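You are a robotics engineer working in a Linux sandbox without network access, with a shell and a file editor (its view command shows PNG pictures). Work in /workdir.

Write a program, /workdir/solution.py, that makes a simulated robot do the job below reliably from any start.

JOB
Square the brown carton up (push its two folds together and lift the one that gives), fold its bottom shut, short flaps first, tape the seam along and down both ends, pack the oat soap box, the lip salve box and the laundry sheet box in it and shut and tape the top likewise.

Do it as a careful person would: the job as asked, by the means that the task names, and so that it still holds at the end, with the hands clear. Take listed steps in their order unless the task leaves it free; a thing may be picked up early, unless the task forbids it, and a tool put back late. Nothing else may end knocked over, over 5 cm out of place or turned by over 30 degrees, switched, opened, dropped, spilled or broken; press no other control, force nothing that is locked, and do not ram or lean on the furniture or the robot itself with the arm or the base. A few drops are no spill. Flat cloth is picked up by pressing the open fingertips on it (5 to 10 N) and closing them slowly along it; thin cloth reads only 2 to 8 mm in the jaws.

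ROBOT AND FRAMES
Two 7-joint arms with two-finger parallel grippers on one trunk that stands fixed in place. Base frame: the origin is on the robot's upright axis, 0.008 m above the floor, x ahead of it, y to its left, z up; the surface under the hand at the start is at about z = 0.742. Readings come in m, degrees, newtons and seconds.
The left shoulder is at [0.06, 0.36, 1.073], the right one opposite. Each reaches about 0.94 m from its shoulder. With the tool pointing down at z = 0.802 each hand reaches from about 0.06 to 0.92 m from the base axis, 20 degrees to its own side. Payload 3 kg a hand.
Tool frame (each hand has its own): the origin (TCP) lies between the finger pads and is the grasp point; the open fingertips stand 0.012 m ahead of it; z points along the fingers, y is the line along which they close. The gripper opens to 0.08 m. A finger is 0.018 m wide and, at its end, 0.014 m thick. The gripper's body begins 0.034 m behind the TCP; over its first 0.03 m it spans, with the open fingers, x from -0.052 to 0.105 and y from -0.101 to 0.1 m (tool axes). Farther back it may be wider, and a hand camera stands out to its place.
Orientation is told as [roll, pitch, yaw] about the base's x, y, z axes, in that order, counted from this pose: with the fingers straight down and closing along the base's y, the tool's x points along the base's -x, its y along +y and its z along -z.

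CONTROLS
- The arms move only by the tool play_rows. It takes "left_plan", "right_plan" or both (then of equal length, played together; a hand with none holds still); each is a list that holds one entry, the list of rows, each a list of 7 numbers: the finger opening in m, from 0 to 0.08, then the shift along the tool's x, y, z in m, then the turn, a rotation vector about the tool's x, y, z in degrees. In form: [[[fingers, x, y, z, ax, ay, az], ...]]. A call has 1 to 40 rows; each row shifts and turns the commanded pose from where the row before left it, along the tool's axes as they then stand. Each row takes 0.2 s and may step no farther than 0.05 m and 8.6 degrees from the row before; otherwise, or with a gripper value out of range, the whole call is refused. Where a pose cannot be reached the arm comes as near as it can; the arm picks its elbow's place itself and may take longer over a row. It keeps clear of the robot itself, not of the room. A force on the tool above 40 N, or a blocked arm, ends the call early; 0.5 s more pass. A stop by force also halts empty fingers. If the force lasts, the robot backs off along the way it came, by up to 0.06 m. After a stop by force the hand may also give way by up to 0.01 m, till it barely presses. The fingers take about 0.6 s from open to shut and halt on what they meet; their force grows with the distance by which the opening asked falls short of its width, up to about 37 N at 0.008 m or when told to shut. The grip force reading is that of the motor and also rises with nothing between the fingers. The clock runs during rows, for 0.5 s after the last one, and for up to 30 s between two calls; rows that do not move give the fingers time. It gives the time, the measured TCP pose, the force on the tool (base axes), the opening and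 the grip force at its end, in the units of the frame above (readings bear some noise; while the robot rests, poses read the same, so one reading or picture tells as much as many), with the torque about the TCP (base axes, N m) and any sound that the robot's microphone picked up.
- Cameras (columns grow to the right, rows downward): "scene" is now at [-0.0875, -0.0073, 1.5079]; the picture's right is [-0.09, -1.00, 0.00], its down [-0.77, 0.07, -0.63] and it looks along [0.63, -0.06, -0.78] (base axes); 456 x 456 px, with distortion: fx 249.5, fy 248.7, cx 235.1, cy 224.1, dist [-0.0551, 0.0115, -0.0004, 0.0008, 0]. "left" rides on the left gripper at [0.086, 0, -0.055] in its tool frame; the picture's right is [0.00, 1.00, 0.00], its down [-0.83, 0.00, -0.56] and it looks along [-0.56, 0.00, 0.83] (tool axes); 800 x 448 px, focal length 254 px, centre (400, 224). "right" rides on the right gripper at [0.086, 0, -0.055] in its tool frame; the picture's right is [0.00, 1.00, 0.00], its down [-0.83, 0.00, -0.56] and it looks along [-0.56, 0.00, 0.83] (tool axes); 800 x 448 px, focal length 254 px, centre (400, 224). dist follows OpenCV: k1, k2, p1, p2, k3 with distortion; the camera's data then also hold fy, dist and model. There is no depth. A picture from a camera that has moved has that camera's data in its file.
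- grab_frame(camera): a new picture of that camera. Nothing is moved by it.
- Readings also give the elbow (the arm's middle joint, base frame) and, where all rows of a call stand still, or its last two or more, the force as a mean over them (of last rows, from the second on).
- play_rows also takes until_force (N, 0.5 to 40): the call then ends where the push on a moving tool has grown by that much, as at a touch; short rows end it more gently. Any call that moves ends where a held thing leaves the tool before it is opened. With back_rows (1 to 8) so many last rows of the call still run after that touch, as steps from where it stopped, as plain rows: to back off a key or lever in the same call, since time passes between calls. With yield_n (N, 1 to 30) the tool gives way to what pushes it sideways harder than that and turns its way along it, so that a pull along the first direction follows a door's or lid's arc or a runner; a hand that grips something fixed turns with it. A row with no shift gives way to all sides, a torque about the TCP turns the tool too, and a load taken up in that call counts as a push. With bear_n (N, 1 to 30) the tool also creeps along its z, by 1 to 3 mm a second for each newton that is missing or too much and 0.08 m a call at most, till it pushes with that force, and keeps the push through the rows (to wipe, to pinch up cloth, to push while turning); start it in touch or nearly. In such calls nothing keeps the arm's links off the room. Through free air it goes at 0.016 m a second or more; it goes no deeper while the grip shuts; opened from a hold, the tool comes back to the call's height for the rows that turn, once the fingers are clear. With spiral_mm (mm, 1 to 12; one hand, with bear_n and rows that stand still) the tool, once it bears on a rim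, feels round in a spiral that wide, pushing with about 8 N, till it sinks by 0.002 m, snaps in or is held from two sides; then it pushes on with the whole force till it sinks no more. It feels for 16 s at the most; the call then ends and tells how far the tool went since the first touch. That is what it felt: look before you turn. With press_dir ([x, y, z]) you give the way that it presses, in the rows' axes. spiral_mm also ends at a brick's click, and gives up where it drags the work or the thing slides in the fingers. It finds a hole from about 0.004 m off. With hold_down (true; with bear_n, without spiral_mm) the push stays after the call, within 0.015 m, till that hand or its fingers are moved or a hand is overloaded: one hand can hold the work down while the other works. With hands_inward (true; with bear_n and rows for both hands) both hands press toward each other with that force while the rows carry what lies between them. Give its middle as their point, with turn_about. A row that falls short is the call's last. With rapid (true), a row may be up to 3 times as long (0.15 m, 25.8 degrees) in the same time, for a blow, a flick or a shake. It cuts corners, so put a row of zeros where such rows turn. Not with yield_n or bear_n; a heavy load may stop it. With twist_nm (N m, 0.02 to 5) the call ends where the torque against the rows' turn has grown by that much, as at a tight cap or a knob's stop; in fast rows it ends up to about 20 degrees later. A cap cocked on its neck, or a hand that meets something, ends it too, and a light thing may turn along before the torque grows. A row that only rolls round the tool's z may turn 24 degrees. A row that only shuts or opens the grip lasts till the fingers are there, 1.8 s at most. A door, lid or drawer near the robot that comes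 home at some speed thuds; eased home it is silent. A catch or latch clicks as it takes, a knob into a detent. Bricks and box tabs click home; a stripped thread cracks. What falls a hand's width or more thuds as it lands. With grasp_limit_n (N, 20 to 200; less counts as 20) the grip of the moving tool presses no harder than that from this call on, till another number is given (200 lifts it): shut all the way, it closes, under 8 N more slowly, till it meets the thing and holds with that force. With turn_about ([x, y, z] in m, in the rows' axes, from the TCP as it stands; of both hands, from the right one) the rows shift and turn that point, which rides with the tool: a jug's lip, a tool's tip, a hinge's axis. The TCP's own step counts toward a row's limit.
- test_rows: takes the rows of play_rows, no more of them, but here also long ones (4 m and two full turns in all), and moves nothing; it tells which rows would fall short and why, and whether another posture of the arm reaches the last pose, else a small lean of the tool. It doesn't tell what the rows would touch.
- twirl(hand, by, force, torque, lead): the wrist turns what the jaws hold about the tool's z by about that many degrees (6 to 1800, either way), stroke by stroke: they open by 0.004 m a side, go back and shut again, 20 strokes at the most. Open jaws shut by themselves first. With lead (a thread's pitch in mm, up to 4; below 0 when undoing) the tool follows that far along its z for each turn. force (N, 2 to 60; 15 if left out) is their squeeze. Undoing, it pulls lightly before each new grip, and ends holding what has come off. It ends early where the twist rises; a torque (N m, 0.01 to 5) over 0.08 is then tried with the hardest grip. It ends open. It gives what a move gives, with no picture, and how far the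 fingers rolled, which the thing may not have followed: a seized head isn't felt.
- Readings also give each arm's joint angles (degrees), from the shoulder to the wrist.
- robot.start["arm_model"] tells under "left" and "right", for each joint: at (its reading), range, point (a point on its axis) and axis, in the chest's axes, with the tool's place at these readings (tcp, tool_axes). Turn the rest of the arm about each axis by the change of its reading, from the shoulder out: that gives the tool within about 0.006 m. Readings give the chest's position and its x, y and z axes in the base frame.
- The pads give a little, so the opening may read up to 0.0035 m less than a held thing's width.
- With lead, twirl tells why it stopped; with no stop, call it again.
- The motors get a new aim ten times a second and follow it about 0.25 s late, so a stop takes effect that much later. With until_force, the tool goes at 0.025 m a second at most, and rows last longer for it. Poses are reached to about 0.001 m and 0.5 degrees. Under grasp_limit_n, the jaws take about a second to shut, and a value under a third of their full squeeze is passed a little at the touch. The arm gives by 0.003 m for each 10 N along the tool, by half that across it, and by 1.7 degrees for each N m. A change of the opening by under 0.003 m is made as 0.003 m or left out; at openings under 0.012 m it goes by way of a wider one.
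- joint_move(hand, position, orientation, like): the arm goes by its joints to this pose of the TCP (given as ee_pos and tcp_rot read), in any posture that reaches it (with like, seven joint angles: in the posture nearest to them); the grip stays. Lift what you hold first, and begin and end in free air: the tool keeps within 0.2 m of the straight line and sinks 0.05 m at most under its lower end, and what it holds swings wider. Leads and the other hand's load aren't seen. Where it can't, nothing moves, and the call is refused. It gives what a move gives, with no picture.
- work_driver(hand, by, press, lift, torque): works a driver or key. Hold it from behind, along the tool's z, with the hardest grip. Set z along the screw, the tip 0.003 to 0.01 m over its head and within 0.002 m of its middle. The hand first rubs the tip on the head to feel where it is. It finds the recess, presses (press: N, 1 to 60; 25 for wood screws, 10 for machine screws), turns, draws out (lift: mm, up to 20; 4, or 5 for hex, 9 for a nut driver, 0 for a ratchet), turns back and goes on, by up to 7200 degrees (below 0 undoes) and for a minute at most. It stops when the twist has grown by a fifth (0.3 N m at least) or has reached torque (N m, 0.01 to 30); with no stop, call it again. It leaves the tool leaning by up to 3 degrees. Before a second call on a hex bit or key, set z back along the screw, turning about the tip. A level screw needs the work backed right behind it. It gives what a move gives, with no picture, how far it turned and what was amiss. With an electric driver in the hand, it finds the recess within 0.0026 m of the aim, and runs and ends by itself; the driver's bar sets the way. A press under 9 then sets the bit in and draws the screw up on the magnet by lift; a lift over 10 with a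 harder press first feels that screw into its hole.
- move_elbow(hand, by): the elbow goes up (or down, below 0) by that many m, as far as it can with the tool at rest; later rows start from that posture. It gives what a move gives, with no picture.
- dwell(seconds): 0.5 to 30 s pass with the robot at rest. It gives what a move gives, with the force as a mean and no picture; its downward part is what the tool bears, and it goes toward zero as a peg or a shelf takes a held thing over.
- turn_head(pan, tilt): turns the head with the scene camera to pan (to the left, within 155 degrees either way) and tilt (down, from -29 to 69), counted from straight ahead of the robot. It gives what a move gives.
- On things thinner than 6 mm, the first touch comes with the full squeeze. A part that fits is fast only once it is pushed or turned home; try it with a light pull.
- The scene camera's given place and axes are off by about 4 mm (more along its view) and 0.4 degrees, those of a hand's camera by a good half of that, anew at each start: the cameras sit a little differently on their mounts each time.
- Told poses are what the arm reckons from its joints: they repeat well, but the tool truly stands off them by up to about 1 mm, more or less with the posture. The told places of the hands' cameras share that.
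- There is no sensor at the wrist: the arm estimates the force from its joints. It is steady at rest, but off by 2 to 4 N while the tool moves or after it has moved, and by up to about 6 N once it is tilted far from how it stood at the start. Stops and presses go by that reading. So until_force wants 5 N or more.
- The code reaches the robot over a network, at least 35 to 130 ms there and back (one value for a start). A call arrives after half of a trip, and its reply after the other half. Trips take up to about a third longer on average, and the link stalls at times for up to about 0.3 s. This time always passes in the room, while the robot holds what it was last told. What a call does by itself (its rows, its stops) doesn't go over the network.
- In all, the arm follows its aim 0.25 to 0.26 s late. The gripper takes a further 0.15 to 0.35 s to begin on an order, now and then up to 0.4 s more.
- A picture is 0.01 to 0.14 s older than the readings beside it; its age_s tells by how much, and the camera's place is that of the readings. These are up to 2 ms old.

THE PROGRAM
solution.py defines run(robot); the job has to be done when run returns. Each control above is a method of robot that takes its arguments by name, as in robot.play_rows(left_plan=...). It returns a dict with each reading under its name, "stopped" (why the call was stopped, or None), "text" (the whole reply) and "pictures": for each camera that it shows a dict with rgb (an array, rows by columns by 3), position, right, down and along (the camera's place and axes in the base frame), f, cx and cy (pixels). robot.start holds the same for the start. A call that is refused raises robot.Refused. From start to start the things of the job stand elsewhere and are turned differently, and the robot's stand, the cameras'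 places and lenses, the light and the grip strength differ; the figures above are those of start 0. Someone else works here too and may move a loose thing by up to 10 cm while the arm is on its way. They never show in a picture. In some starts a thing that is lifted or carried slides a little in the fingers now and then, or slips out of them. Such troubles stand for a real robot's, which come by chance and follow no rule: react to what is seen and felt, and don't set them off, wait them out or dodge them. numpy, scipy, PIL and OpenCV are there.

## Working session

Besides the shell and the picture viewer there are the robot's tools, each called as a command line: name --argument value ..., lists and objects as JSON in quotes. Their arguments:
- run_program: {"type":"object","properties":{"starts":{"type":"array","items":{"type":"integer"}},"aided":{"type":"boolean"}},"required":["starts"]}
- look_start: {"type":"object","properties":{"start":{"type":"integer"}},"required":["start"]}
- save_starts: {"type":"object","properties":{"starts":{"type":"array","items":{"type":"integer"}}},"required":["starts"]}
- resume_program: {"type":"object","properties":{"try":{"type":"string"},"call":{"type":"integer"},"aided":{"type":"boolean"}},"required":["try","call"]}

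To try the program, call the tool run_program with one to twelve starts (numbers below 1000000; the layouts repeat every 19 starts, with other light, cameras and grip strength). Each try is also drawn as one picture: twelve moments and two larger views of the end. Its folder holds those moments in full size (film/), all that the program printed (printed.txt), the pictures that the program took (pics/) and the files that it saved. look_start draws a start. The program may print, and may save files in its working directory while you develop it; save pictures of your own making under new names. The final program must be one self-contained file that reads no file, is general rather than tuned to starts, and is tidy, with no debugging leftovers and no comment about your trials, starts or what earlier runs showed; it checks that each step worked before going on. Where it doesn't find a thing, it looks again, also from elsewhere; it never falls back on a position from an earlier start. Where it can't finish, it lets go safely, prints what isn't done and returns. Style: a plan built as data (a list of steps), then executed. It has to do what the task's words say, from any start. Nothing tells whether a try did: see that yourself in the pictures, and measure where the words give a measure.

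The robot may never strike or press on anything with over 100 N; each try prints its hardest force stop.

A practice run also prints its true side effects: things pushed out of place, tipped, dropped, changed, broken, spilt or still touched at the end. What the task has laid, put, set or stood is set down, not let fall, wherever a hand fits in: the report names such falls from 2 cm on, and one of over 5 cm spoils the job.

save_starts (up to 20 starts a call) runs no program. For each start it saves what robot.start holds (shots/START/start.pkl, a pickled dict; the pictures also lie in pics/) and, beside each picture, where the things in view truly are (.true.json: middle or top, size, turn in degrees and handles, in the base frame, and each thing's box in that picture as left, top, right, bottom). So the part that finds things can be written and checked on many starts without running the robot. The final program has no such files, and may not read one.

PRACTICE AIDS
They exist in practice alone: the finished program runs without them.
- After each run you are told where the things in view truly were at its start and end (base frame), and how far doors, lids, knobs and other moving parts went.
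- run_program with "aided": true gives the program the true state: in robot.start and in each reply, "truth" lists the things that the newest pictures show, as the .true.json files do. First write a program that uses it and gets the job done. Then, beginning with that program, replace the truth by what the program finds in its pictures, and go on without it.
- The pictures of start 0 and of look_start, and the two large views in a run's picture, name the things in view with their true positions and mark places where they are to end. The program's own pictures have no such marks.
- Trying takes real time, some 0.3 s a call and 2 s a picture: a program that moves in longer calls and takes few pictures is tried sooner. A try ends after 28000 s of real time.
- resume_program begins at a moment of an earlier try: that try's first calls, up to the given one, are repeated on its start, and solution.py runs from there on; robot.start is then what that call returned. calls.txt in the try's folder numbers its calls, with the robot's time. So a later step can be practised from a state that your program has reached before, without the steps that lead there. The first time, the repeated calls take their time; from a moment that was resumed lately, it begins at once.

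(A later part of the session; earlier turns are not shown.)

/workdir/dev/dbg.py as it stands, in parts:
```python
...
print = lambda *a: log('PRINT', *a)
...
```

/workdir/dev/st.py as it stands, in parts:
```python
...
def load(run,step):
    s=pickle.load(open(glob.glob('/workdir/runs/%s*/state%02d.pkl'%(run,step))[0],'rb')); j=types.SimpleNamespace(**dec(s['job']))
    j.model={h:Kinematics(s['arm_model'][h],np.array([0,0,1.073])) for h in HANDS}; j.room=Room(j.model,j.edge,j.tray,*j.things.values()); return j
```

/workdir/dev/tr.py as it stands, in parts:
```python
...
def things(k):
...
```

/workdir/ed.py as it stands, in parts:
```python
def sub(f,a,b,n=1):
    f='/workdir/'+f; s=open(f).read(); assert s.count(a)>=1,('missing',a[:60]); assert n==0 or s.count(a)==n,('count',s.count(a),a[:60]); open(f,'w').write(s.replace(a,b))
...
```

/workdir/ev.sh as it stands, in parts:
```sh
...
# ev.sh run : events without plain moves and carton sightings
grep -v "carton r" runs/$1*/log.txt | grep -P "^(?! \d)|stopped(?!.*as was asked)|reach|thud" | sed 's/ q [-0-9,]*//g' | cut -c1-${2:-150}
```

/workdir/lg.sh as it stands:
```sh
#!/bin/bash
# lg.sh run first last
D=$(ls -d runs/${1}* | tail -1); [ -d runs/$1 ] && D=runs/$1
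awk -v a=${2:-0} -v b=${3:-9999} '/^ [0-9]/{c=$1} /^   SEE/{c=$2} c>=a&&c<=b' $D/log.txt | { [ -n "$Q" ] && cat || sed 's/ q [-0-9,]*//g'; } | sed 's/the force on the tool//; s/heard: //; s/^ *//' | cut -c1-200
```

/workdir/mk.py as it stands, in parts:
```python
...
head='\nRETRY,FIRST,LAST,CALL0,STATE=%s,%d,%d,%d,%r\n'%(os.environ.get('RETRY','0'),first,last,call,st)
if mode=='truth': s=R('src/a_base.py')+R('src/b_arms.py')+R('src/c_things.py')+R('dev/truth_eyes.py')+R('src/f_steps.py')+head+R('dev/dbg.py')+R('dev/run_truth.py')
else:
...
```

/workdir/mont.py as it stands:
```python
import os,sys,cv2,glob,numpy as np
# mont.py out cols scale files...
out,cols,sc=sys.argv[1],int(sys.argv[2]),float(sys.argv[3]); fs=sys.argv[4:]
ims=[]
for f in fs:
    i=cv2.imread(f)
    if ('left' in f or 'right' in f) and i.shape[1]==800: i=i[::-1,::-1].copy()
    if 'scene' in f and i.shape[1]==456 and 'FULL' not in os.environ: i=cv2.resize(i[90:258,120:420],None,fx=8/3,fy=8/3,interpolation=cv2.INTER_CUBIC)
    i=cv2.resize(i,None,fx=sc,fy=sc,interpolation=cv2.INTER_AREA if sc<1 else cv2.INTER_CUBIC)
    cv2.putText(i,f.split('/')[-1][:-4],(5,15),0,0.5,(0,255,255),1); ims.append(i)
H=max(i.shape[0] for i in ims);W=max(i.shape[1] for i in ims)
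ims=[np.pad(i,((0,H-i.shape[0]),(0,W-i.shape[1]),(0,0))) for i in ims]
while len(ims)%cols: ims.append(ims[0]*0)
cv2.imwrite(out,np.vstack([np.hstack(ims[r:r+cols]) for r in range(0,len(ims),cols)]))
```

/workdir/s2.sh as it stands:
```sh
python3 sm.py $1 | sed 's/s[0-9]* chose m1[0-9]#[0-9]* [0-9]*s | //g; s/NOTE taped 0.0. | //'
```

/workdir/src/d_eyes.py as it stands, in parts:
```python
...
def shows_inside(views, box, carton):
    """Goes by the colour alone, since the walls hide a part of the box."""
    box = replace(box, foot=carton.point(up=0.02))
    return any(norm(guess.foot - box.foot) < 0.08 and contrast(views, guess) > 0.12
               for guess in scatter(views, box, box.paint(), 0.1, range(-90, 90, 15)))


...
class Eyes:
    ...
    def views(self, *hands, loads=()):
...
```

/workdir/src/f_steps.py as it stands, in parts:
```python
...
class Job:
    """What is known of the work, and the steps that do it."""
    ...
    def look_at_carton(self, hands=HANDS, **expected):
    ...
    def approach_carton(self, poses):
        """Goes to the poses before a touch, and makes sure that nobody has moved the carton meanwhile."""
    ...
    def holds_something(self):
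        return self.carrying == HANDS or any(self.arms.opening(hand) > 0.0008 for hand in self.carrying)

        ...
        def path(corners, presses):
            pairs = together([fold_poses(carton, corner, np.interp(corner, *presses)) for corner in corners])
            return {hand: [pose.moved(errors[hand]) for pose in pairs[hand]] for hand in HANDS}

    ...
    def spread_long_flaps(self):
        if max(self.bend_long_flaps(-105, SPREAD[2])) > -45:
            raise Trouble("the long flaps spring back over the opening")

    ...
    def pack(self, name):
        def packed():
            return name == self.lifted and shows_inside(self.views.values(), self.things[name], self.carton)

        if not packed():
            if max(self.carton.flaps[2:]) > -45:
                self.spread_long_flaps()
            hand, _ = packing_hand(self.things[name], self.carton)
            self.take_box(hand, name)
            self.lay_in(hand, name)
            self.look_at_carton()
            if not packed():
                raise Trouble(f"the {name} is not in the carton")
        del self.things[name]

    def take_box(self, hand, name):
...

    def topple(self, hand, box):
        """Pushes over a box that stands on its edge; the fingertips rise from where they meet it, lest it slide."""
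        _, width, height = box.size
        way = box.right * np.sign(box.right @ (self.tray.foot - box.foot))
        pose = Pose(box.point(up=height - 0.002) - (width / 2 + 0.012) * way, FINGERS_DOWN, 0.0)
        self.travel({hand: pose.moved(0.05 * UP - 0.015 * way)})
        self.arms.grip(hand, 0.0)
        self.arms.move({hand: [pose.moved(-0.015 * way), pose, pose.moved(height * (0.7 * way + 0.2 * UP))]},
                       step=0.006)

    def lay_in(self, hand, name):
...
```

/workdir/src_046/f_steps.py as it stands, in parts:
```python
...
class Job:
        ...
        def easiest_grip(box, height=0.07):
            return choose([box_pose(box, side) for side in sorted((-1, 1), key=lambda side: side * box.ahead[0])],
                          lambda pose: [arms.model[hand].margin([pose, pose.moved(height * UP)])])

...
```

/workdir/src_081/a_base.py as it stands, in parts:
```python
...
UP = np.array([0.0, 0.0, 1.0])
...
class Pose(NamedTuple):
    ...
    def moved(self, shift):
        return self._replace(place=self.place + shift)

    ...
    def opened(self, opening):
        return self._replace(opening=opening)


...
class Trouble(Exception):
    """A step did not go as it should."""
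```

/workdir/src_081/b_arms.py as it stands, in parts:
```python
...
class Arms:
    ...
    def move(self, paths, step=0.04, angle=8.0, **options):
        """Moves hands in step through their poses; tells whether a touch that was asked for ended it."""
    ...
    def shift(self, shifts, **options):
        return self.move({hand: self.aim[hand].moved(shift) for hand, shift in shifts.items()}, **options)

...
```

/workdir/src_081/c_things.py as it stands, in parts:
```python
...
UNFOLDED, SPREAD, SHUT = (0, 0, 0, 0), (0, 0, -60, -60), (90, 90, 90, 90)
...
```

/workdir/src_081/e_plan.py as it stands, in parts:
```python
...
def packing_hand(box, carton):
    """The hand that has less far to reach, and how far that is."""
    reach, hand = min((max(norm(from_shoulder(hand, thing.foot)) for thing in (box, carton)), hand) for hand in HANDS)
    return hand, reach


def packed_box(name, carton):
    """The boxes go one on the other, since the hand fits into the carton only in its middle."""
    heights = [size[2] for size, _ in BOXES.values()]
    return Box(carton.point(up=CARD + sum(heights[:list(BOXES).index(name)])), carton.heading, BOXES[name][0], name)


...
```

run_program --starts '[1000,1003,200,201,202,203,204,205,206,207]' --aided true

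```text
start 1000: the program ran to its end; ended at 1092 s after 576 calls; force stops 0; side effects: none; picture: runs/084_start1000/film.png
truly, at the start (base frame, m): brown carton middle [0.686, 0.025, 0.746], turned -101.0 degrees; oat soap box middle [0.521, 0.427, 0.765], turned -168.0 degrees; brown carton inside top [0.643, 0.034, 0.823], turned -101.0 degrees; lip salve box middle [0.533, 0.344, 0.76], turned -177.0 degrees; laundry sheet box middle [0.544, 0.265, 0.764], turned -170.0 degrees; toiletries tray middle [0.532, 0.348, 0.75], turned -172.0 degrees; brown carton back wall middle [0.657, -0.122, 0.755], turned to 178.0 degrees (shut 90.0, open 0.0); brown carton back bottom flap middle [0.57, -0.105, 0.755], turned to 0.0 degrees (shut 90.0, open 0.0); brown carton back top flap middle [0.745, -0.139, 0.755], turned to 0.0 degrees (shut 90.0, open 0.0); brown carton front bottom flap middle [0.599, 0.042, 0.746], turned to 0.0 degrees (shut 90.0, open 0.0); brown carton left bottom flap middle [0.61, 0.076, 0.753], turned to 0.0 degrees (shut 90.0, open 0.0); brown carton left wall middle [0.693, 0.06, 0.753], turned to 2.0 degrees (shut 90.0, open 0.0); brown carton front top flap middle [0.774, 0.008, 0.746], turned to 0.0 degrees (shut 90.0, open 0.0); red tape gun middle [0.709, -0.389, 0.774], turned 7.0 degrees; brown carton left top flap middle [0.776, 0.043, 0.753], turned to 0.0 degrees (shut 90.0, open 0.0)
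truly, at the end (base frame, m): brown carton middle [0.635, -0.127, 0.797], turned -160.0 degrees; toiletries tray middle [0.532, 0.348, 0.75], turned -172.0 degrees; brown carton back top flap middle [0.59, -0.021, 0.847], turned to 90.3 degrees (shut 90.0, open 0.0); brown carton back wall middle [0.577, 0.015, 0.797], turned to 92.2 degrees (shut 90.0, open 0.0); brown carton right top flap middle [0.536, -0.08, 0.844], turned to 90.0 degrees (shut 90.0, open 0.0)
truly, parts that move: brown carton back wall turns from 90 (shut) to 0 (open) degrees: 178 at the start, 46.4 to 178 on the way, 92.2 at the end; brown carton back bottom flap turns from 90 (shut) to 0 (open) degrees: 0 at the start, -1.5 to 90.3 on the way, 90 at the end; brown carton back top flap turns from 90 (shut) to 0 (open) degrees: 0 at the start, -103.6 to 90.3 on the way, 90.3 at the end; brown carton front bottom flap turns from 90 (shut) to 0 (open) degrees: 0 at the start, -1.4 to 90.3 on the way, 90 at the end; brown carton left bottom flap turns from 90 (shut) to 0 (open) degrees: 0 at the start, 0 to 143.3 on the way, 89.7 at the end; brown carton left wall turns from 90 (shut) to 0 (open) degrees: 2 at the start, 2 to 133.6 on the way, 87.8 at the end; brown carton front top flap turns from 90 (shut) to 0 (open) degrees: 0 at the start, -102.9 to 90.3 on the way, 90.3 at the end; brown carton left top flap turns from 90 (shut) to 0 (open) degrees: 0 at the start, 0 to 143.9 on the way, 90 at the end

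start 1003: the program ran to its end; ended at 975 s after 507 calls; force stops 0; side effects: oat soap box was dropped, not set down; oat soap box was let fall 20 cm into its place; picture: runs/084_start1003/film.png
truly, at the start (base frame, m): brown carton middle [0.691, -0.191, 0.76], turned -99.0 degrees; oat soap box middle [0.608, 0.09, 0.778], turned -75.0 degrees; brown carton inside top [0.647, -0.184, 0.836], turned -99.0 degrees; lip salve box middle [0.69, 0.105, 0.773], turned -84.0 degrees; laundry sheet box middle [0.769, 0.12, 0.777], turned -77.0 degrees; brown carton back bottom flap middle [0.581, -0.325, 0.769], turned to 0.0 degrees (shut 90.0, open 0.0); brown carton back wall middle [0.668, -0.339, 0.769], turned to 178.0 degrees (shut 90.0, open 0.0); brown carton front bottom flap middle [0.604, -0.177, 0.76], turned to 0.0 degrees (shut 90.0, open 0.0); brown carton left bottom flap middle [0.613, -0.143, 0.766], turned to 0.0 degrees (shut 90.0, open 0.0); toiletries tray middle [0.686, 0.105, 0.763], turned -79.0 degrees; brown carton back top flap middle [0.756, -0.352, 0.769], turned to 0.0 degrees (shut 90.0, open 0.0); brown carton left wall middle [0.697, -0.156, 0.766], turned to 2.0 degrees (shut 90.0, open 0.0); brown carton front top flap middle [0.779, -0.204, 0.76], turned to 0.0 degrees (shut 90.0, open 0.0); brown carton left top flap middle [0.781, -0.169, 0.766], turned to 0.0 degrees (shut 90.0, open 0.0)
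truly, at the end (base frame, m): brown carton middle [0.664, -0.252, 0.81], turned -170.0 degrees; brown carton right top flap middle [0.576, -0.188, 0.857], turned to 90.0 degrees (shut 90.0, open 0.0); brown carton front top flap middle [0.658, -0.215, 0.861], turned to 90.3 degrees (shut 90.0, open 0.0); brown carton right wall middle [0.539, -0.196, 0.81], turned to 88.2 degrees (shut 90.0, open 0.0)
truly, parts that move: brown carton back bottom flap turns from 90 (shut) to 0 (open) degrees: 0 at the start, -1.5 to 90.3 on the way, 90 at the end; brown carton back wall turns from 90 (shut) to 0 (open) degrees: 178 at the start, 46 to 178 on the way, 91.8 at the end; brown carton front bottom flap turns from 90 (shut) to 0 (open) degrees: 0 at the start, -1 to 90.4 on the way, 90 at the end; brown carton left bottom flap turns from 90 (shut) to 0 (open) degrees: 0 at the start, 0 to 143.1 on the way, 89.7 at the end; brown carton back top flap turns from 90 (shut) to 0 (open) degrees: 0 at the start, -101.7 to 90.3 on the way, 90.3 at the end; brown carton left wall turns from 90 (shut) to 0 (open) degrees: 2 at the start, 2 to 134 on the way, 88.2 at the end; brown carton front top flap turns from 90 (shut) to 0 (open) degrees: 0 at the start, -102.2 to 90.4 on the way, 90.3 at the end; brown carton left top flap turns from 90 (shut) to 0 (open) degrees: 0 at the start, 0 to 142.8 on the way, 90 at the end

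start 200: the program ran to its end; ended at 817 s after 415 calls; force stops 0; side effects: none; picture: runs/084_start200/film.png
truly, at the start (base frame, m): brown carton middle [0.635, -0.09, 0.762], turned -88.0 degrees; oat soap box middle [0.723, 0.227, 0.78], turned 91.0 degrees; brown carton inside top [0.59, -0.092, 0.838], turned -88.0 degrees; lip salve box middle [0.639, 0.232, 0.775], turned 82.0 degrees; laundry sheet box middle [0.559, 0.236, 0.779], turned 89.0 degrees; toiletries tray middle [0.643, 0.232, 0.765], turned 87.0 degrees; brown carton back bottom flap middle [0.552, -0.243, 0.771], turned to 0.0 degrees (shut 90.0, open 0.0); brown carton back wall middle [0.641, -0.239, 0.771], turned to 178.0 degrees (shut 90.0, open 0.0); brown carton front bottom flap middle [0.546, -0.093, 0.762], turned to 0.0 degrees (shut 90.0, open 0.0); brown carton left bottom flap middle [0.548, -0.058, 0.768], turned to 0.0 degrees (shut 90.0, open 0.0); brown carton left wall middle [0.633, -0.055, 0.768], turned to 2.0 degrees (shut 90.0, open 0.0); brown carton back top flap middle [0.73, -0.236, 0.771], turned to 0.0 degrees (shut 90.0, open 0.0); brown carton front top flap middle [0.723, -0.086, 0.762], turned to 0.0 degrees (shut 90.0, open 0.0); brown carton left top flap middle [0.718, -0.051, 0.768], turned to 0.0 degrees (shut 90.0, open 0.0)
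truly, at the end (base frame, m): brown carton middle [0.674, -0.185, 0.812], turned -170.0 degrees; toiletries tray middle [0.643, 0.232, 0.765], turned 87.0 degrees
truly, parts that move: brown carton back bottom flap turns from 90 (shut) to 0 (open) degrees: 0 at the start, -1 to 90.3 on the way, 90 at the end; brown carton back wall turns from 90 (shut) to 0 (open) degrees: 178 at the start, 46.1 to 178 on the way, 91.7 at the end; brown carton front bottom flap turns from 90 (shut) to 0 (open) degrees: 0 at the start, -0.6 to 90.3 on the way, 90 at the end; brown carton left bottom flap turns from 90 (shut) to 0 (open) degrees: 0 at the start, 0 to 143.1 on the way, 89.7 at the end; brown carton left wall turns from 90 (shut) to 0 (open) degrees: 2 at the start, 2 to 133.9 on the way, 88.3 at the end; brown carton back top flap turns from 90 (shut) to 0 (open) degrees: 0 at the start, -101.2 to 90.3 on the way, 90.3 at the end; brown carton front top flap turns from 90 (shut) to 0 (open) degrees: 0 at the start, -102.8 to 90.3 on the way, 90.3 at the end; brown carton left top flap turns from 90 (shut) to 0 (open) degrees: 0 at the start, 0 to 144.1 on the way, 90 at the end

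start 201: the program ran to its end; ended at 980 s after 499 calls; force stops 0; side effects: none; picture: runs/084_start201/film.png
truly, at the start (base frame, m): brown carton middle [0.704, -0.12, 0.758], turned -83.0 degrees; oat soap box middle [0.656, 0.107, 0.776], turned -55.0 degrees; brown carton inside top [0.66, -0.126, 0.834], turned -83.0 degrees; lip salve box middle [0.729, 0.15, 0.771], turned -64.0 degrees; laundry sheet box middle [0.798, 0.191, 0.775], turned -57.0 degrees; brown carton back bottom flap middle [0.635, -0.28, 0.767], turned to 0.0 degrees (shut 90.0, open 0.0); brown carton back wall middle [0.723, -0.269, 0.767], turned to 178.0 degrees (shut 90.0, open 0.0); toiletries tray middle [0.725, 0.148, 0.761], turned -59.0 degrees; brown carton front bottom flap middle [0.616, -0.131, 0.758], turned to 0.0 degrees (shut 90.0, open 0.0); brown carton left bottom flap middle [0.616, -0.096, 0.764], turned to 0.0 degrees (shut 90.0, open 0.0); brown carton back top flap middle [0.811, -0.258, 0.767], turned to 0.0 degrees (shut 90.0, open 0.0); brown carton left wall middle [0.7, -0.085, 0.764], turned to 2.0 degrees (shut 90.0, open 0.0); brown carton front top flap middle [0.793, -0.109, 0.758], turned to 0.0 degrees (shut 90.0, open 0.0); red tape gun middle [0.768, -0.561, 0.785], turned -5.0 degrees; brown carton left top flap middle [0.784, -0.075, 0.764], turned to 0.0 degrees (shut 90.0, open 0.0)
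truly, at the end (base frame, m): brown carton middle [0.641, -0.192, 0.808], turned 160.0 degrees
truly, parts that move: brown carton back bottom flap turns from 90 (shut) to 0 (open) degrees: 0 at the start, -0.6 to 90.3 on the way, 90 at the end; brown carton back wall turns from 90 (shut) to 0 (open) degrees: 178 at the start, 45.9 to 178 on the way, 92.4 at the end; brown carton front bottom flap turns from 90 (shut) to 0 (open) degrees: 0 at the start, -0.2 to 90.3 on the way, 90 at the end; brown carton left bottom flap turns from 90 (shut) to 0 (open) degrees: 0 at the start, 0 to 143.9 on the way, 89.7 at the end; brown carton back top flap turns from 90 (shut) to 0 (open) degrees: 0 at the start, -102.8 to 90.3 on the way, 90.3 at the end; brown carton left wall turns from 90 (shut) to 0 (open) degrees: 2 at the start, 2 to 134.1 on the way, 87.6 at the end; brown carton front top flap turns from 90 (shut) to 0 (open) degrees: 0 at the start, -103.5 to 90.4 on the way, 90.3 at the end; brown carton left top flap turns from 90 (shut) to 0 (open) degrees: 0 at the start, 0 to 143.9 on the way, 90 at the end

start 202: the program ran to its end; ended at 1064 s after 539 calls; force stops 0; side effects: none; picture: runs/084_start202/film.png
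truly, at the start (base frame, m): brown carton middle [0.686, 0.025, 0.746], turned -101.0 degrees; oat soap box middle [0.521, 0.427, 0.765], turned -168.0 degrees; brown carton inside top [0.643, 0.034, 0.823], turned -101.0 degrees; lip salve box middle [0.533, 0.344, 0.76], turned -177.0 degrees; laundry sheet box middle [0.544, 0.265, 0.764], turned -170.0 degrees; brown carton back bottom flap middle [0.57, -0.105, 0.755], turned to 0.0 degrees (shut 90.0, open 0.0); toiletries tray middle [0.532, 0.348, 0.75], turned -172.0 degrees; brown carton right bottom flap middle [0.567, -0.14, 0.749], turned to -0.0 degrees (shut 90.0, open 0.0); brown carton front bottom flap middle [0.599, 0.042, 0.746], turned to 0.0 degrees (shut 90.0, open 0.0); brown carton back wall middle [0.657, -0.122, 0.755], turned to 178.0 degrees (shut 90.0, open 0.0); brown carton left bottom flap middle [0.61, 0.076, 0.753], turned to 0.0 degrees (shut 90.0, open 0.0); brown carton left wall middle [0.693, 0.06, 0.753], turned to 2.0 degrees (shut 90.0, open 0.0); brown carton back top flap middle [0.745, -0.139, 0.755], turned to 0.0 degrees (shut 90.0, open 0.0); brown carton front top flap middle [0.774, 0.008, 0.746], turned to 0.0 degrees (shut 90.0, open 0.0); brown carton left top flap middle [0.776, 0.043, 0.753], turned to 0.0 degrees (shut 90.0, open 0.0)
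truly, at the end (base frame, m): brown carton middle [0.633, -0.076, 0.797], turned 170.0 degrees; toiletries tray middle [0.532, 0.348, 0.75], turned -172.0 degrees; brown carton right top flap middle [0.571, 0.014, 0.844], turned to 90.0 degrees (shut 90.0, open 0.0); brown carton back top flap middle [0.647, 0.038, 0.847], turned to 90.3 degrees (shut 90.0, open 0.0); brown carton right wall middle [0.533, 0.019, 0.797], turned to 87.4 degrees (shut 90.0, open 0.0); brown carton back wall middle [0.653, 0.076, 0.797], turned to 92.6 degrees (shut 90.0, open 0.0); brown carton front top flap middle [0.64, -0.039, 0.848], turned to 90.3 degrees (shut 90.0, open 0.0)
truly, parts that move: brown carton back bottom flap turns from 90 (shut) to 0 (open) degrees: 0 at the start, -1.5 to 90.3 on the way, 90 at the end; brown carton right bottom flap turns from 90 (shut) to 0 (open) degrees: -0 at the start, -0 to 145.3 on the way, 89.7 at the end; brown carton front bottom flap turns from 90 (shut) to 0 (open) degrees: 0 at the start, -1.5 to 90.3 on the way, 90 at the end; brown carton back wall turns from 90 (shut) to 0 (open) degrees: 178 at the start, 46.4 to 178 on the way, 92.6 at the end; brown carton left bottom flap turns from 90 (shut) to 0 (open) degrees: 0 at the start, 0 to 145.5 on the way, 89.7 at the end; brown carton left wall turns from 90 (shut) to 0 (open) degrees: 2 at the start, 2 to 133.6 on the way, 87.4 at the end; brown carton back top flap turns from 90 (shut) to 0 (open) degrees: 0 at the start, -103.6 to 90.4 on the way, 90.3 at the end; brown carton front top flap turns from 90 (shut) to 0 (open) degrees: 0 at the start, -102.4 to 90.3 on the way, 90.3 at the end

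start 203: the program ran to its end; ended at 1083 s after 530 calls; force stops 0; side effects: none; picture: runs/084_start203/film.png
truly, at the start (base frame, m): brown carton middle [0.707, -0.277, 0.753], turned -109.0 degrees; oat soap box middle [0.794, -0.029, 0.771], turned 61.0 degrees; brown carton inside top [0.665, -0.262, 0.83], turned -109.0 degrees; lip salve box middle [0.723, 0.016, 0.766], turned 52.0 degrees; laundry sheet box middle [0.656, 0.059, 0.77], turned 59.0 degrees; brown carton back bottom flap middle [0.575, -0.39, 0.762], turned to 0.0 degrees (shut 90.0, open 0.0); brown carton back wall middle [0.659, -0.419, 0.762], turned to 178.0 degrees (shut 90.0, open 0.0); brown carton front bottom flap middle [0.623, -0.248, 0.753], turned to 0.0 degrees (shut 90.0, open 0.0); brown carton left bottom flap middle [0.638, -0.216, 0.759], turned to 0.0 degrees (shut 90.0, open 0.0); brown carton back top flap middle [0.744, -0.447, 0.762], turned to 0.0 degrees (shut 90.0, open 0.0); brown carton left wall middle [0.719, -0.243, 0.759], turned to 2.0 degrees (shut 90.0, open 0.0); red tape gun middle [0.639, -0.671, 0.78], turned -14.0 degrees; brown carton front top flap middle [0.792, -0.305, 0.753], turned to 0.0 degrees (shut 90.0, open 0.0); brown carton left top flap middle [0.799, -0.27, 0.759], turned to 0.0 degrees (shut 90.0, open 0.0)
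truly, at the end (base frame, m): brown carton middle [0.646, -0.307, 0.804], turned -170.0 degrees; brown carton right top flap middle [0.558, -0.243, 0.85], turned to 90.0 degrees (shut 90.0, open 0.0); brown carton front top flap middle [0.64, -0.269, 0.854], turned to 90.3 degrees (shut 90.0, open 0.0); brown carton right wall middle [0.521, -0.251, 0.804], turned to 88.2 degrees (shut 90.0, open 0.0); red tape gun middle [0.64, -0.673, 0.78], turned -13.0 degrees; brown carton back top flap middle [0.622, -0.194, 0.854], turned to 90.3 degrees (shut 90.0, open 0.0)
truly, parts that move: brown carton back bottom flap turns from 90 (shut) to 0 (open) degrees: 0 at the start, -1.4 to 90.3 on the way, 90 at the end; brown carton back wall turns from 90 (shut) to 0 (open) degrees: 178 at the start, 46.2 to 178 on the way, 91.8 at the end; brown carton front bottom flap turns from 90 (shut) to 0 (open) degrees: 0 at the start, -1.4 to 90.3 on the way, 90 at the end; brown carton left bottom flap turns from 90 (shut) to 0 (open) degrees: 0 at the start, 0 to 142.7 on the way, 89.7 at the end; brown carton back top flap turns from 90 (shut) to 0 (open) degrees: 0 at the start, -100.7 to 90.3 on the way, 90.3 at the end; brown carton left wall turns from 90 (shut) to 0 (open) degrees: 2 at the start, 2 to 133.8 on the way, 88.2 at the end; brown carton front top flap turns from 90 (shut) to 0 (open) degrees: 0 at the start, -102.4 to 90.3 on the way, 90.3 at the end; brown carton left top flap turns from 90 (shut) to 0 (open) degrees: 0 at the start, 0 to 144 on the way, 90 at the end

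start 204: the program ran to its end; ended at 950 s after 484 calls; force stops 0; side effects: none; picture: runs/084_start204/film.png
truly, at the start (base frame, m): brown carton middle [0.608, -0.033, 0.743], turned -98.0 degrees; oat soap box middle [0.643, 0.22, 0.761], turned 59.0 degrees; brown carton inside top [0.563, -0.027, 0.819], turned -98.0 degrees; lip salve box middle [0.574, 0.269, 0.756], turned 50.0 degrees; laundry sheet box middle [0.509, 0.315, 0.76], turned 57.0 degrees; brown carton back bottom flap middle [0.499, -0.169, 0.752], turned to 0.0 degrees (shut 90.0, open 0.0); brown carton back wall middle [0.587, -0.181, 0.752], turned to 178.0 degrees (shut 90.0, open 0.0); brown carton back top flap middle [0.675, -0.193, 0.752], turned to 0.0 degrees (shut 90.0, open 0.0); brown carton front bottom flap middle [0.52, -0.021, 0.743], turned to 0.0 degrees (shut 90.0, open 0.0); toiletries tray middle [0.578, 0.267, 0.746], turned 55.0 degrees; brown carton left bottom flap middle [0.528, 0.014, 0.749], turned to 0.0 degrees (shut 90.0, open 0.0); brown carton left wall middle [0.612, 0.002, 0.749], turned to 2.0 degrees (shut 90.0, open 0.0); brown carton front top flap middle [0.696, -0.045, 0.743], turned to 0.0 degrees (shut 90.0, open 0.0); brown carton left top flap middle [0.697, -0.01, 0.749], turned to 0.0 degrees (shut 90.0, open 0.0); red tape gun middle [0.626, -0.461, 0.77], turned -12.0 degrees
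truly, at the end (base frame, m): brown carton middle [0.638, -0.148, 0.793], turned -160.0 degrees; toiletries tray middle [0.578, 0.267, 0.746], turned 55.0 degrees; red tape gun middle [0.628, -0.461, 0.77], turned -11.0 degrees; brown carton back top flap middle [0.594, -0.041, 0.844], turned to 90.3 degrees (shut 90.0, open 0.0); brown carton back wall middle [0.581, -0.005, 0.793], turned to 91.8 degrees (shut 90.0, open 0.0)
truly, parts that move: brown carton back bottom flap turns from 90 (shut) to 0 (open) degrees: 0 at the start, -1.5 to 90.3 on the way, 90 at the end; brown carton back wall turns from 90 (shut) to 0 (open) degrees: 178 at the start, 46.3 to 178 on the way, 91.8 at the end; brown carton back top flap turns from 90 (shut) to 0 (open) degrees: 0 at the start, -102 to 90.3 on the way, 90.3 at the end; brown carton front bottom flap turns from 90 (shut) to 0 (open) degrees: 0 at the start, -1.5 to 90.3 on the way, 90 at the end; brown carton left bottom flap turns from 90 (shut) to 0 (open) degrees: 0 at the start, 0 to 144.6 on the way, 89.7 at the end; brown carton left wall turns from 90 (shut) to 0 (open) degrees: 2 at the start, 2 to 133.7 on the way, 88.2 at the end; brown carton front top flap turns from 90 (shut) to 0 (open) degrees: 0 at the start, -102.1 to 90.3 on the way, 90.3 at the end; brown carton left top flap turns from 90 (shut) to 0 (open) degrees: 0 at the start, 0 to 142.1 on the way, 90 at the end

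start 205: the program ran to its end; ended at 1008 s after 492 calls; force stops 0; side effects: none; picture: runs/084_start205/film.png
truly, at the start (base frame, m): brown carton middle [0.691, -0.191, 0.76], turned -99.0 degrees; oat soap box middle [0.608, 0.09, 0.778], turned -75.0 degrees; brown carton inside top [0.647, -0.184, 0.836], turned -99.0 degrees; lip salve box middle [0.69, 0.106, 0.773], turned -84.0 degrees; laundry sheet box middle [0.769, 0.12, 0.777], turned -77.0 degrees; brown carton back bottom flap middle [0.581, -0.325, 0.769], turned to 0.0 degrees (shut 90.0, open 0.0); brown carton back wall middle [0.669, -0.339, 0.769], turned to 178.0 degrees (shut 90.0, open 0.0); brown carton front bottom flap middle [0.604, -0.177, 0.76], turned to 0.0 degrees (shut 90.0, open 0.0); toiletries tray middle [0.686, 0.105, 0.763], turned -79.0 degrees; brown carton left bottom flap middle [0.613, -0.143, 0.766], turned to 0.0 degrees (shut 90.0, open 0.0); brown carton left wall middle [0.697, -0.156, 0.766], turned to 2.0 degrees (shut 90.0, open 0.0); brown carton back top flap middle [0.756, -0.352, 0.769], turned to 0.0 degrees (shut 90.0, open 0.0); brown carton front top flap middle [0.779, -0.204, 0.76], turned to 0.0 degrees (shut 90.0, open 0.0); brown carton left top flap middle [0.781, -0.169, 0.766], turned to 0.0 degrees (shut 90.0, open 0.0)
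truly, at the end (base frame, m): brown carton middle [0.67, -0.248, 0.81], turned -170.0 degrees; brown carton right top flap middle [0.581, -0.184, 0.857], turned to 90.0 degrees (shut 90.0, open 0.0); brown carton front top flap middle [0.664, -0.21, 0.861], turned to 90.3 degrees (shut 90.0, open 0.0); brown carton right wall middle [0.544, -0.192, 0.81], turned to 87.5 degrees (shut 90.0, open 0.0)
truly, parts that move: brown carton back bottom flap turns from 90 (shut) to 0 (open) degrees: 0 at the start, -1.5 to 90.3 on the way, 90 at the end; brown carton back wall turns from 90 (shut) to 0 (open) degrees: 178 at the start, 46.4 to 178 on the way, 92.5 at the end; brown carton front bottom flap turns from 90 (shut) to 0 (open) degrees: 0 at the start, -1 to 90.4 on the way, 90 at the end; brown carton left bottom flap turns from 90 (shut) to 0 (open) degrees: 0 at the start, 0 to 143.7 on the way, 89.7 at the end; brown carton left wall turns from 90 (shut) to 0 (open) degrees: 2 at the start, 2 to 133.6 on the way, 87.5 at the end; brown carton back top flap turns from 90 (shut) to 0 (open) degrees: 0 at the start, -102.8 to 90.3 on the way, 90.3 at the end; brown carton front top flap turns from 90 (shut) to 0 (open) degrees: 0 at the start, -103.5 to 90.4 on the way, 90.3 at the end; brown carton left top flap turns from 90 (shut) to 0 (open) degrees: 0 at the start, 0 to 144.2 on the way, 90 at the end

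start 206: the program ran to its end; ended at 1003 s after 478 calls; force stops 0; side effects: none; picture: runs/084_start206/film.png
truly, at the start (base frame, m): brown carton middle [0.672, -0.286, 0.756], turned -100.0 degrees; oat soap box middle [0.649, -0.081, 0.774], turned 14.0 degrees; brown carton inside top [0.628, -0.278, 0.832], turned -100.0 degrees; lip salve box middle [0.634, 0.002, 0.769], turned 5.0 degrees; laundry sheet box middle [0.621, 0.08, 0.773], turned 12.0 degrees; toiletries tray middle [0.635, -0.002, 0.759], turned 10.0 degrees; brown carton back bottom flap middle [0.559, -0.418, 0.765], turned to 0.0 degrees (shut 90.0, open 0.0); brown carton right bottom flap middle [0.557, -0.454, 0.758], turned to -0.0 degrees (shut 90.0, open 0.0); brown carton front bottom flap middle [0.585, -0.271, 0.756], turned to 0.0 degrees (shut 90.0, open 0.0); brown carton left bottom flap middle [0.594, -0.237, 0.762], turned to 0.0 degrees (shut 90.0, open 0.0); brown carton back wall middle [0.647, -0.433, 0.765], turned to 178.0 degrees (shut 90.0, open 0.0); brown carton left wall middle [0.678, -0.251, 0.762], turned to 2.0 degrees (shut 90.0, open 0.0); brown carton back top flap middle [0.734, -0.448, 0.765], turned to 0.0 degrees (shut 90.0, open 0.0); brown carton front top flap middle [0.76, -0.3, 0.756], turned to 0.0 degrees (shut 90.0, open 0.0); brown carton left top flap middle [0.762, -0.265, 0.762], turned to 0.0 degrees (shut 90.0, open 0.0)
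truly, at the end (base frame, m): brown carton middle [0.616, -0.351, 0.806], turned -170.0 degrees; brown carton right top flap middle [0.526, -0.288, 0.853], turned to 90.0 degrees (shut 90.0, open 0.0); brown carton front top flap middle [0.609, -0.314, 0.857], turned to 90.3 degrees (shut 90.0, open 0.0); brown carton right wall middle [0.489, -0.296, 0.806], turned to 87.4 degrees (shut 90.0, open 0.0); brown carton back top flap middle [0.589, -0.239, 0.857], turned to 90.3 degrees (shut 90.0, open 0.0); brown carton left top flap middle [0.672, -0.264, 0.853], turned to 90.0 degrees (shut 90.0, open 0.0)
truly, parts that move: brown carton back bottom flap turns from 90 (shut) to 0 (open) degrees: 0 at the start, -1.4 to 90.3 on the way, 90 at the end; brown carton right bottom flap turns from 90 (shut) to 0 (open) degrees: -0 at the start, -0 to 144.5 on the way, 89.7 at the end; brown carton front bottom flap turns from 90 (shut) to 0 (open) degrees: 0 at the start, -1.5 to 90.3 on the way, 90 at the end; brown carton left bottom flap turns from 90 (shut) to 0 (open) degrees: 0 at the start, 0 to 144.6 on the way, 89.7 at the end; brown carton back wall turns from 90 (shut) to 0 (open) degrees: 178 at the start, 46 to 178 on the way, 92.6 at the end; brown carton left wall turns from 90 (shut) to 0 (open) degrees: 2 at the start, 2 to 134 on the way, 87.4 at the end; brown carton back top flap turns from 90 (shut) to 0 (open) degrees: 0 at the start, -101.9 to 90.3 on the way, 90.3 at the end; brown carton front top flap turns from 90 (shut) to 0 (open) degrees: 0 at the start, -102.4 to 90.3 on the way, 90.3 at the end

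start 207: the program ran to its end; ended at 908 s after 445 calls; force stops 0; side effects: none; picture: runs/084_start207/film.png
truly, at the start (base frame, m): brown carton middle [0.553, -0.179, 0.75], turned -61.0 degrees; oat soap box middle [0.641, 0.202, 0.768], turned -175.0 degrees; brown carton inside top [0.514, -0.201, 0.827], turned -61.0 degrees; lip salve box middle [0.643, 0.118, 0.763], turned 176.0 degrees; laundry sheet box middle [0.645, 0.038, 0.767], turned -177.0 degrees; brown carton back bottom flap middle [0.547, -0.353, 0.759], turned to 0.0 degrees (shut 90.0, open 0.0); brown carton back wall middle [0.625, -0.311, 0.759], turned to 178.0 degrees (shut 90.0, open 0.0); brown carton back top flap middle [0.703, -0.269, 0.759], turned to 0.0 degrees (shut 90.0, open 0.0); toiletries tray middle [0.643, 0.122, 0.753], turned -179.0 degrees; red tape gun middle [0.642, -0.607, 0.777], turned 17.0 degrees; brown carton front bottom flap middle [0.475, -0.222, 0.75], turned to 0.0 degrees (shut 90.0, open 0.0); brown carton left bottom flap middle [0.462, -0.189, 0.756], turned to 0.0 degrees (shut 90.0, open 0.0); brown carton left wall middle [0.536, -0.148, 0.756], turned to 2.0 degrees (shut 90.0, open 0.0); brown carton front top flap middle [0.631, -0.137, 0.75], turned to 0.0 degrees (shut 90.0, open 0.0); brown carton left top flap middle [0.611, -0.108, 0.756], turned to 0.0 degrees (shut 90.0, open 0.0); carton leaflet middle [0.951, -0.307, 0.881], turned -82.0 degrees
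truly, at the end (base frame, m): brown carton middle [0.572, -0.311, 0.801], turned -160.0 degrees; brown carton right top flap middle [0.475, -0.264, 0.847], turned to 90.0 degrees (shut 90.0, open 0.0); brown carton front top flap middle [0.559, -0.275, 0.851], turned to 90.3 degrees (shut 90.0, open 0.0); brown carton right wall middle [0.439, -0.278, 0.801], turned to 88.6 degrees (shut 90.0, open 0.0); brown carton back top flap middle [0.529, -0.203, 0.851], turned to 90.3 degrees (shut 90.0, open 0.0); red tape gun middle [0.642, -0.606, 0.777], turned 17.0 degrees; brown carton left top flap middle [0.614, -0.215, 0.847], turned to 90.0 degrees (shut 90.0, open 0.0); toiletries tray middle [0.643, 0.122, 0.753], turned -179.0 degrees
truly, parts that move: brown carton back bottom flap turns from 90 (shut) to 0 (open) degrees: 0 at the start, -0.9 to 90.3 on the way, 90 at the end; brown carton back wall turns from 90 (shut) to 0 (open) degrees: 178 at the start, 46.1 to 178 on the way, 91.4 at the end; brown carton back top flap turns from 90 (shut) to 0 (open) degrees: 0 at the start, -100.3 to 90.3 on the way, 90.3 at the end; brown carton front bottom flap turns from 90 (shut) to 0 (open) degrees: 0 at the start, 0 to 90.3 on the way, 90 at the end; brown carton left bottom flap turns from 90 (shut) to 0 (open) degrees: 0 at the start, 0 to 142.9 on the way, 89.7 at the end; brown carton left wall turns from 90 (shut) to 0 (open) degrees: 2 at the start, 2 to 133.9 on the way, 88.6 at the end; brown carton front top flap turns from 90 (shut) to 0 (open) degrees: 0 at the start, -102.9 to 90.3 on the way, 90.3 at the end; brown carton left top flap turns from 90 (shut) to 0 (open) degrees: 0 at the start, 0 to 142.7 on the way, 90 at the end
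```

```bash
cd /workdir; bash s2.sh 084; a=$(grep "STEP 10" runs/084_start1003/log.txt | head -1 | sed 's/.*call //; s/ .*//'); b=$(grep "STEP 11" runs/084_start1003/log.txt | head -1 | sed 's/.*call //; s/ .*//'); ./lg.sh 084_start1003 $((b-22)) $b | cut -c1-220
```

```text
== 084_start1000 s8#143 F8 stopped in row 5 (right hand): the held thing left the tool; the commanded  | TROUBLE 8 #143 tape take_gun stopped in row 5 (right hand): the held thing left the tool; the commanded pose is now the measured o | s9#274 carton0 NONE | NOTE pressed 1,1,1,1,1,1,1,1,0 | s15#525 F2 heard: thud stopped in row 25 (right hand): the held thing left the tool; t | TROUBLE 15 #525 tape put_gun_back lay_gun_down carry stopped in row 25 (right hand): the held thing left the tool; the commanded p | s15#549 F1 stopped in row 5 (right hand): the held thing left the tool; the commanded  | END t1092
== 084_start1003 s2#15 gun 3,-5,1/-0.5 | s9#231 carton0 NONE | s10#273 F1 heard: thud stopped in row 19 (right hand): the held thing left the tool; t | TROUBLE 10 #273 pack lay_in seen_from carry stopped in row 19 (right hand): the held thing left the tool; the commanded pose is no | END t975
== 084_start200 END t818
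== 084_start201 s8 chose m6#7 3s | END t980
== 084_start202 s9#217 carton0 NONE | TROUBLE 12 #338 pack take_box the laundry sheet box is not between the fingers | s12#356 box NONE | END t1064
== 084_start203 s0#6 carton -1,-5,-1/0.2 c0 f0,0,0,0 | s1#12 carton0 -1,-5,-1/0.2 c0 f0,0,0,0 | s2#14 box -13,-13,1/87.2 | s8#192 F1 heard: thud stopped in row 19 (right hand): the held thing left the tool; t | TROUBLE 8 #192 tape put_gun_back lay_gun_down carry stopped in row 19 (right hand): the held thing left the tool; the commanded po | s8#209 gun NONE | s8#212 gun 3,-3,1/2.0 | s8#230 gun NONE | END t1083
== 084_start204 END t950
== 084_start205 s1#12 carton0 NONE | s9#227 carton0 NONE | END t1008
== 084_start206 s3 chose m2#6 6s | s5#71 carton0 NONE | s8 chose m8#8 10s | END t1003
== 084_start207 s10#233 carton0 NONE | END t908
SEE 265 carton r0.25 true (682,-265,758) 100.2 upr c92.0 f0,0,-59,-59 err -0,1,1/-0.5 c-0 f0,-0,-1,0 q0.67,0.88
266 t517 | l 440,431,1119 F 2,0,2 w79.9
267 t523 | r 605,95,1029 F 2,-0,1 w79.9
268 t524 | r 605,95,908 F 1,1,1 w79.9
SEE 269 box r0.16 true (608,90,762) -75.0 err 0,-1,1/-0.8 q0.83,0.98
270 t526 | r 607,92,838 F 3,1,1 w70.9
271 t528 | r 607,94,792 F 2,0,2 w70.9
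272 t530 | r 607,93,793 F 1,-0,2 w53.3
273 t535 | r 681,-258,1003 F 1,-0,0 w0.0 thud stopped in row 19 (right hand): the held thing left the tool; the commanded pose is now the measured one
TROUBLE 10 #273 pack lay_in seen_from carry stopped in row 19 (right hand): the held thing left the tool; the commanded pose is now the measured one
PRINT Could not pack the oat soap box: stopped in row 19 (right hand): the held thing left the tool; the commanded pose is now the measured one
277 t536 | l 440,431,1119 F -1,2,2 w79.9 | r 681,-258,1003 F 1,-0,0 w15.1
278 t538 | l 440,431,1148 F -1,1,0 w79.9 | r 682,-268,1032 F 1,2,-2 w15.1
279 t540 | r 440,-500,1119 F 2,1,0 w15.1
280 t542 | r 440,-500,1119 F 2,1,0 w79.9
281 t544 | l 440,270,1118 F -0,-1,1 w79.9
282 t547 | r 704,-396,1150 F 1,0,-0 w79.9
283 t550 | l 614,-147,1149 F 2,3,3 w79.9
SEE 285 carton r0.25 true (682,-265,758) 100.2 upr c92.0 f0,0,-59,-59 err -0,1,1/-0.6 c-0 f0,-0,-1,-0 q0.65,0.88
286 t555 | l 440,270,1119 F 2,-1,1 w79.9
287 t557 | r 439,-500,1120 F 2,1,1 w79.9
STEP 10 pack the oat soap box call 287 t557
CHOSE [] m15#11 0s
STEP 11 pack the lip salve box call 287 t557
CHOSE [] m15#11 0s
```

```bash
cd /workdir && python3 - <<'EOF'
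import pickle
for k in (11,12,13):
    T=pickle.load(open('/workdir/runs/084_start1003/state%d.pkl'%k,'rb'))['T']
    for n in T:
        if n.endswith('box'): t=T[n]; print(k,n,t['centre'],t['yaw'],t['tilt'],t['_call'])
EOF
echo; n=0; for d in runs/0[5-8]*; do [ -f $d/log.txt ] && grep -q "STEP 13" $d/log.txt && grep -q "STEP 10" $d/log.txt && n=$((n+1)); done; echo packed $n; grep -B1 "TROUBLE 1[012].*held thing" runs/0*/log.txt | grep -v TROUBLE | grep -v "^--" | sed 's/ q [-0-9,]*//g; s/: the held.*//; s/runs.//; s/.log.txt-//' | cut -c1-150; python3 mont.py m.png 2 0.8 $(python3 - <<'EOF'
import glob,os
d='/workdir/runs/084_start1003'
P=sorted(glob.glob(d+'/pics/*.png'),key=lambda p:int(os.path.basename(p).split('_')[0])); C=[int(l.split()[0]) for l in open(d+'/calls.txt') if 'grab_frame' in l]
M=dict(zip(C[::-1],P[::-1])); print(M[276],M[284],M[285])
EOF
)
```

```text
11 oat soap box [0.678, -0.245, 0.778] -80.0 0 285
11 lip salve box [0.69, 0.105, 0.773] -84.0 0 285
11 laundry sheet box [0.769, 0.12, 0.777] -77.0 0 285
12 oat soap box [0.678, -0.245, 0.778] -80.0 0 307
12 lip salve box [0.682, -0.267, 0.805] -80.0 0 307
12 laundry sheet box [0.769, 0.12, 0.777] -77.0 0 307
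13 oat soap box [0.664, -0.123, 0.778] -111.0 0 367
13 lip salve box [0.656, -0.144, 0.805] -111.0 0 367
13 laundry sheet box [0.657, -0.142, 0.831] -110.0 0 367

packed 56
075_start104 353 t725 | l 696,185,941 F -1,-1,-2 w27.7 stopped in row 5 (left hand)
077_start136 256 t510 | l 680,253,933 F 0,1,1 w28.1 stopped in row 5 (left hand)
077_start136 301 t582 | l 652,328,906 F 1,2,2 w30.1 stopped in row 4 (left hand)
084_start1003 273 t535 | r 681,-258,1003 F 1,-0,0 w0.0 heard: thud stopped in row 19 (right hand)
```

View /workdir/m.png

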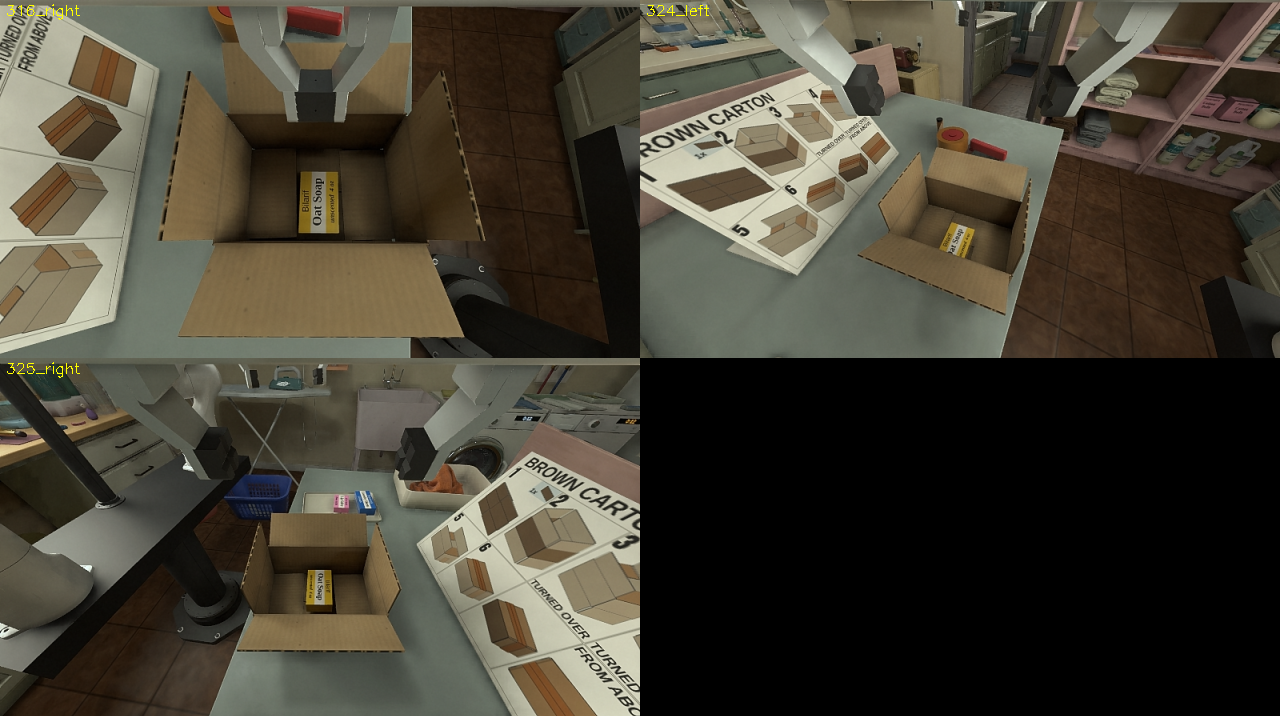

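```bash
cd /workdir && cp -r src src_084 && python3 - <<'EOF'
from ed import *
f='src/f_steps.py'
sub(f,'''        def packed():
            return name == self.lifted and shows_inside(self.views.values(), self.things[name], self.carton)

        if not packed():
            if max(self.carton.flaps[2:]) > -45:
                self.spread_long_flaps()
            hand, _ = packing_hand(self.things[name], self.carton)
            self.take_box(hand, name)
            self.lay_in(hand, name)
            self.look_at_carton()
            if not packed():
                raise Trouble(f"the {name} is not in the carton")
        del self.things[name]
''','''        def inside():
            return name == self.lifted and shows_inside(self.views.values(), self.things[name], self.carton)

        if max(self.carton.flaps[2:]) > -45:
            self.spread_long_flaps()
        hand, _ = packing_hand(self.things[name], self.carton)
        take = self.take_fallen_box if inside() else self.take_box
        take(hand, name)
        if self.holds_something():
            self.lay_in(hand, name)
        else:
            print(f"The {name} stays as it fell into the carton: the fingers cannot get at it")
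        self.look_at_carton()
        if not inside():
            raise Trouble(f"the {name} is not in the carton")
        del self.things[name]
''')
sub(f,'''    def topple(self, hand, box):''','''    def take_fallen_box(self, hand, name):
        """Feels for a box that has slipped and fallen into the carton, so as to set it straight in its place."""
        arms, carton = self.arms, self.carton
        middle = easiest_grip(arms.model[hand], packed_box(name, carton), carton)[0].opened(0.08)
        self.approach_carton({hand: middle.moved(0.2 * UP)})
        for grip in (middle.moved(aside * carton.right) for aside in (0, -0.006, 0.006)):
            if not arms.move({hand: [grip.moved(0.025 * UP), grip]}, step=0.004, until_force=8):
                if arms.grip(hand, 0.0, grasp_limit_n=20) > 0.015:
                    self.carrying = (hand,)
                else:
                    arms.grip(hand, 0.04, grasp_limit_n=200)
                return
            arms.shift({hand: 0.012 * UP})

    def topple(self, hand, box):''')
EOF
grep -n "grasp_limit" src/*.py; cat > dev/x10.py <<'EOF'
_pf = Job.place_for
def _place(s, chore):
    if not hasattr(s, 'begun'):
        s.begun = 1; s.lifted = 'oat soap box'; s.look_at_carton(foot=np.array([0.682, -0.265, s.table]), heading=100, flaps=SPREAD)
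    _pf(s, chore)
Job.place_for = _place
EOF
RETRY=1 X=dev/x10.py CALL=287 python3 mk.py dev 10 15 084_start1003
```

```text
src/f_steps.py:391:        arms.grip(hand, 0.0, grasp_limit_n=20)
src/f_steps.py:403:                if arms.grip(hand, 0.0, grasp_limit_n=20) > 0.015:
src/f_steps.py:406:                    arms.grip(hand, 0.04, grasp_limit_n=200)
src/f_steps.py:441:        self.arms.grip(hand, self.arms.opening(hand) + 0.018, grasp_limit_n=200)
resume 084_start1003 251
```

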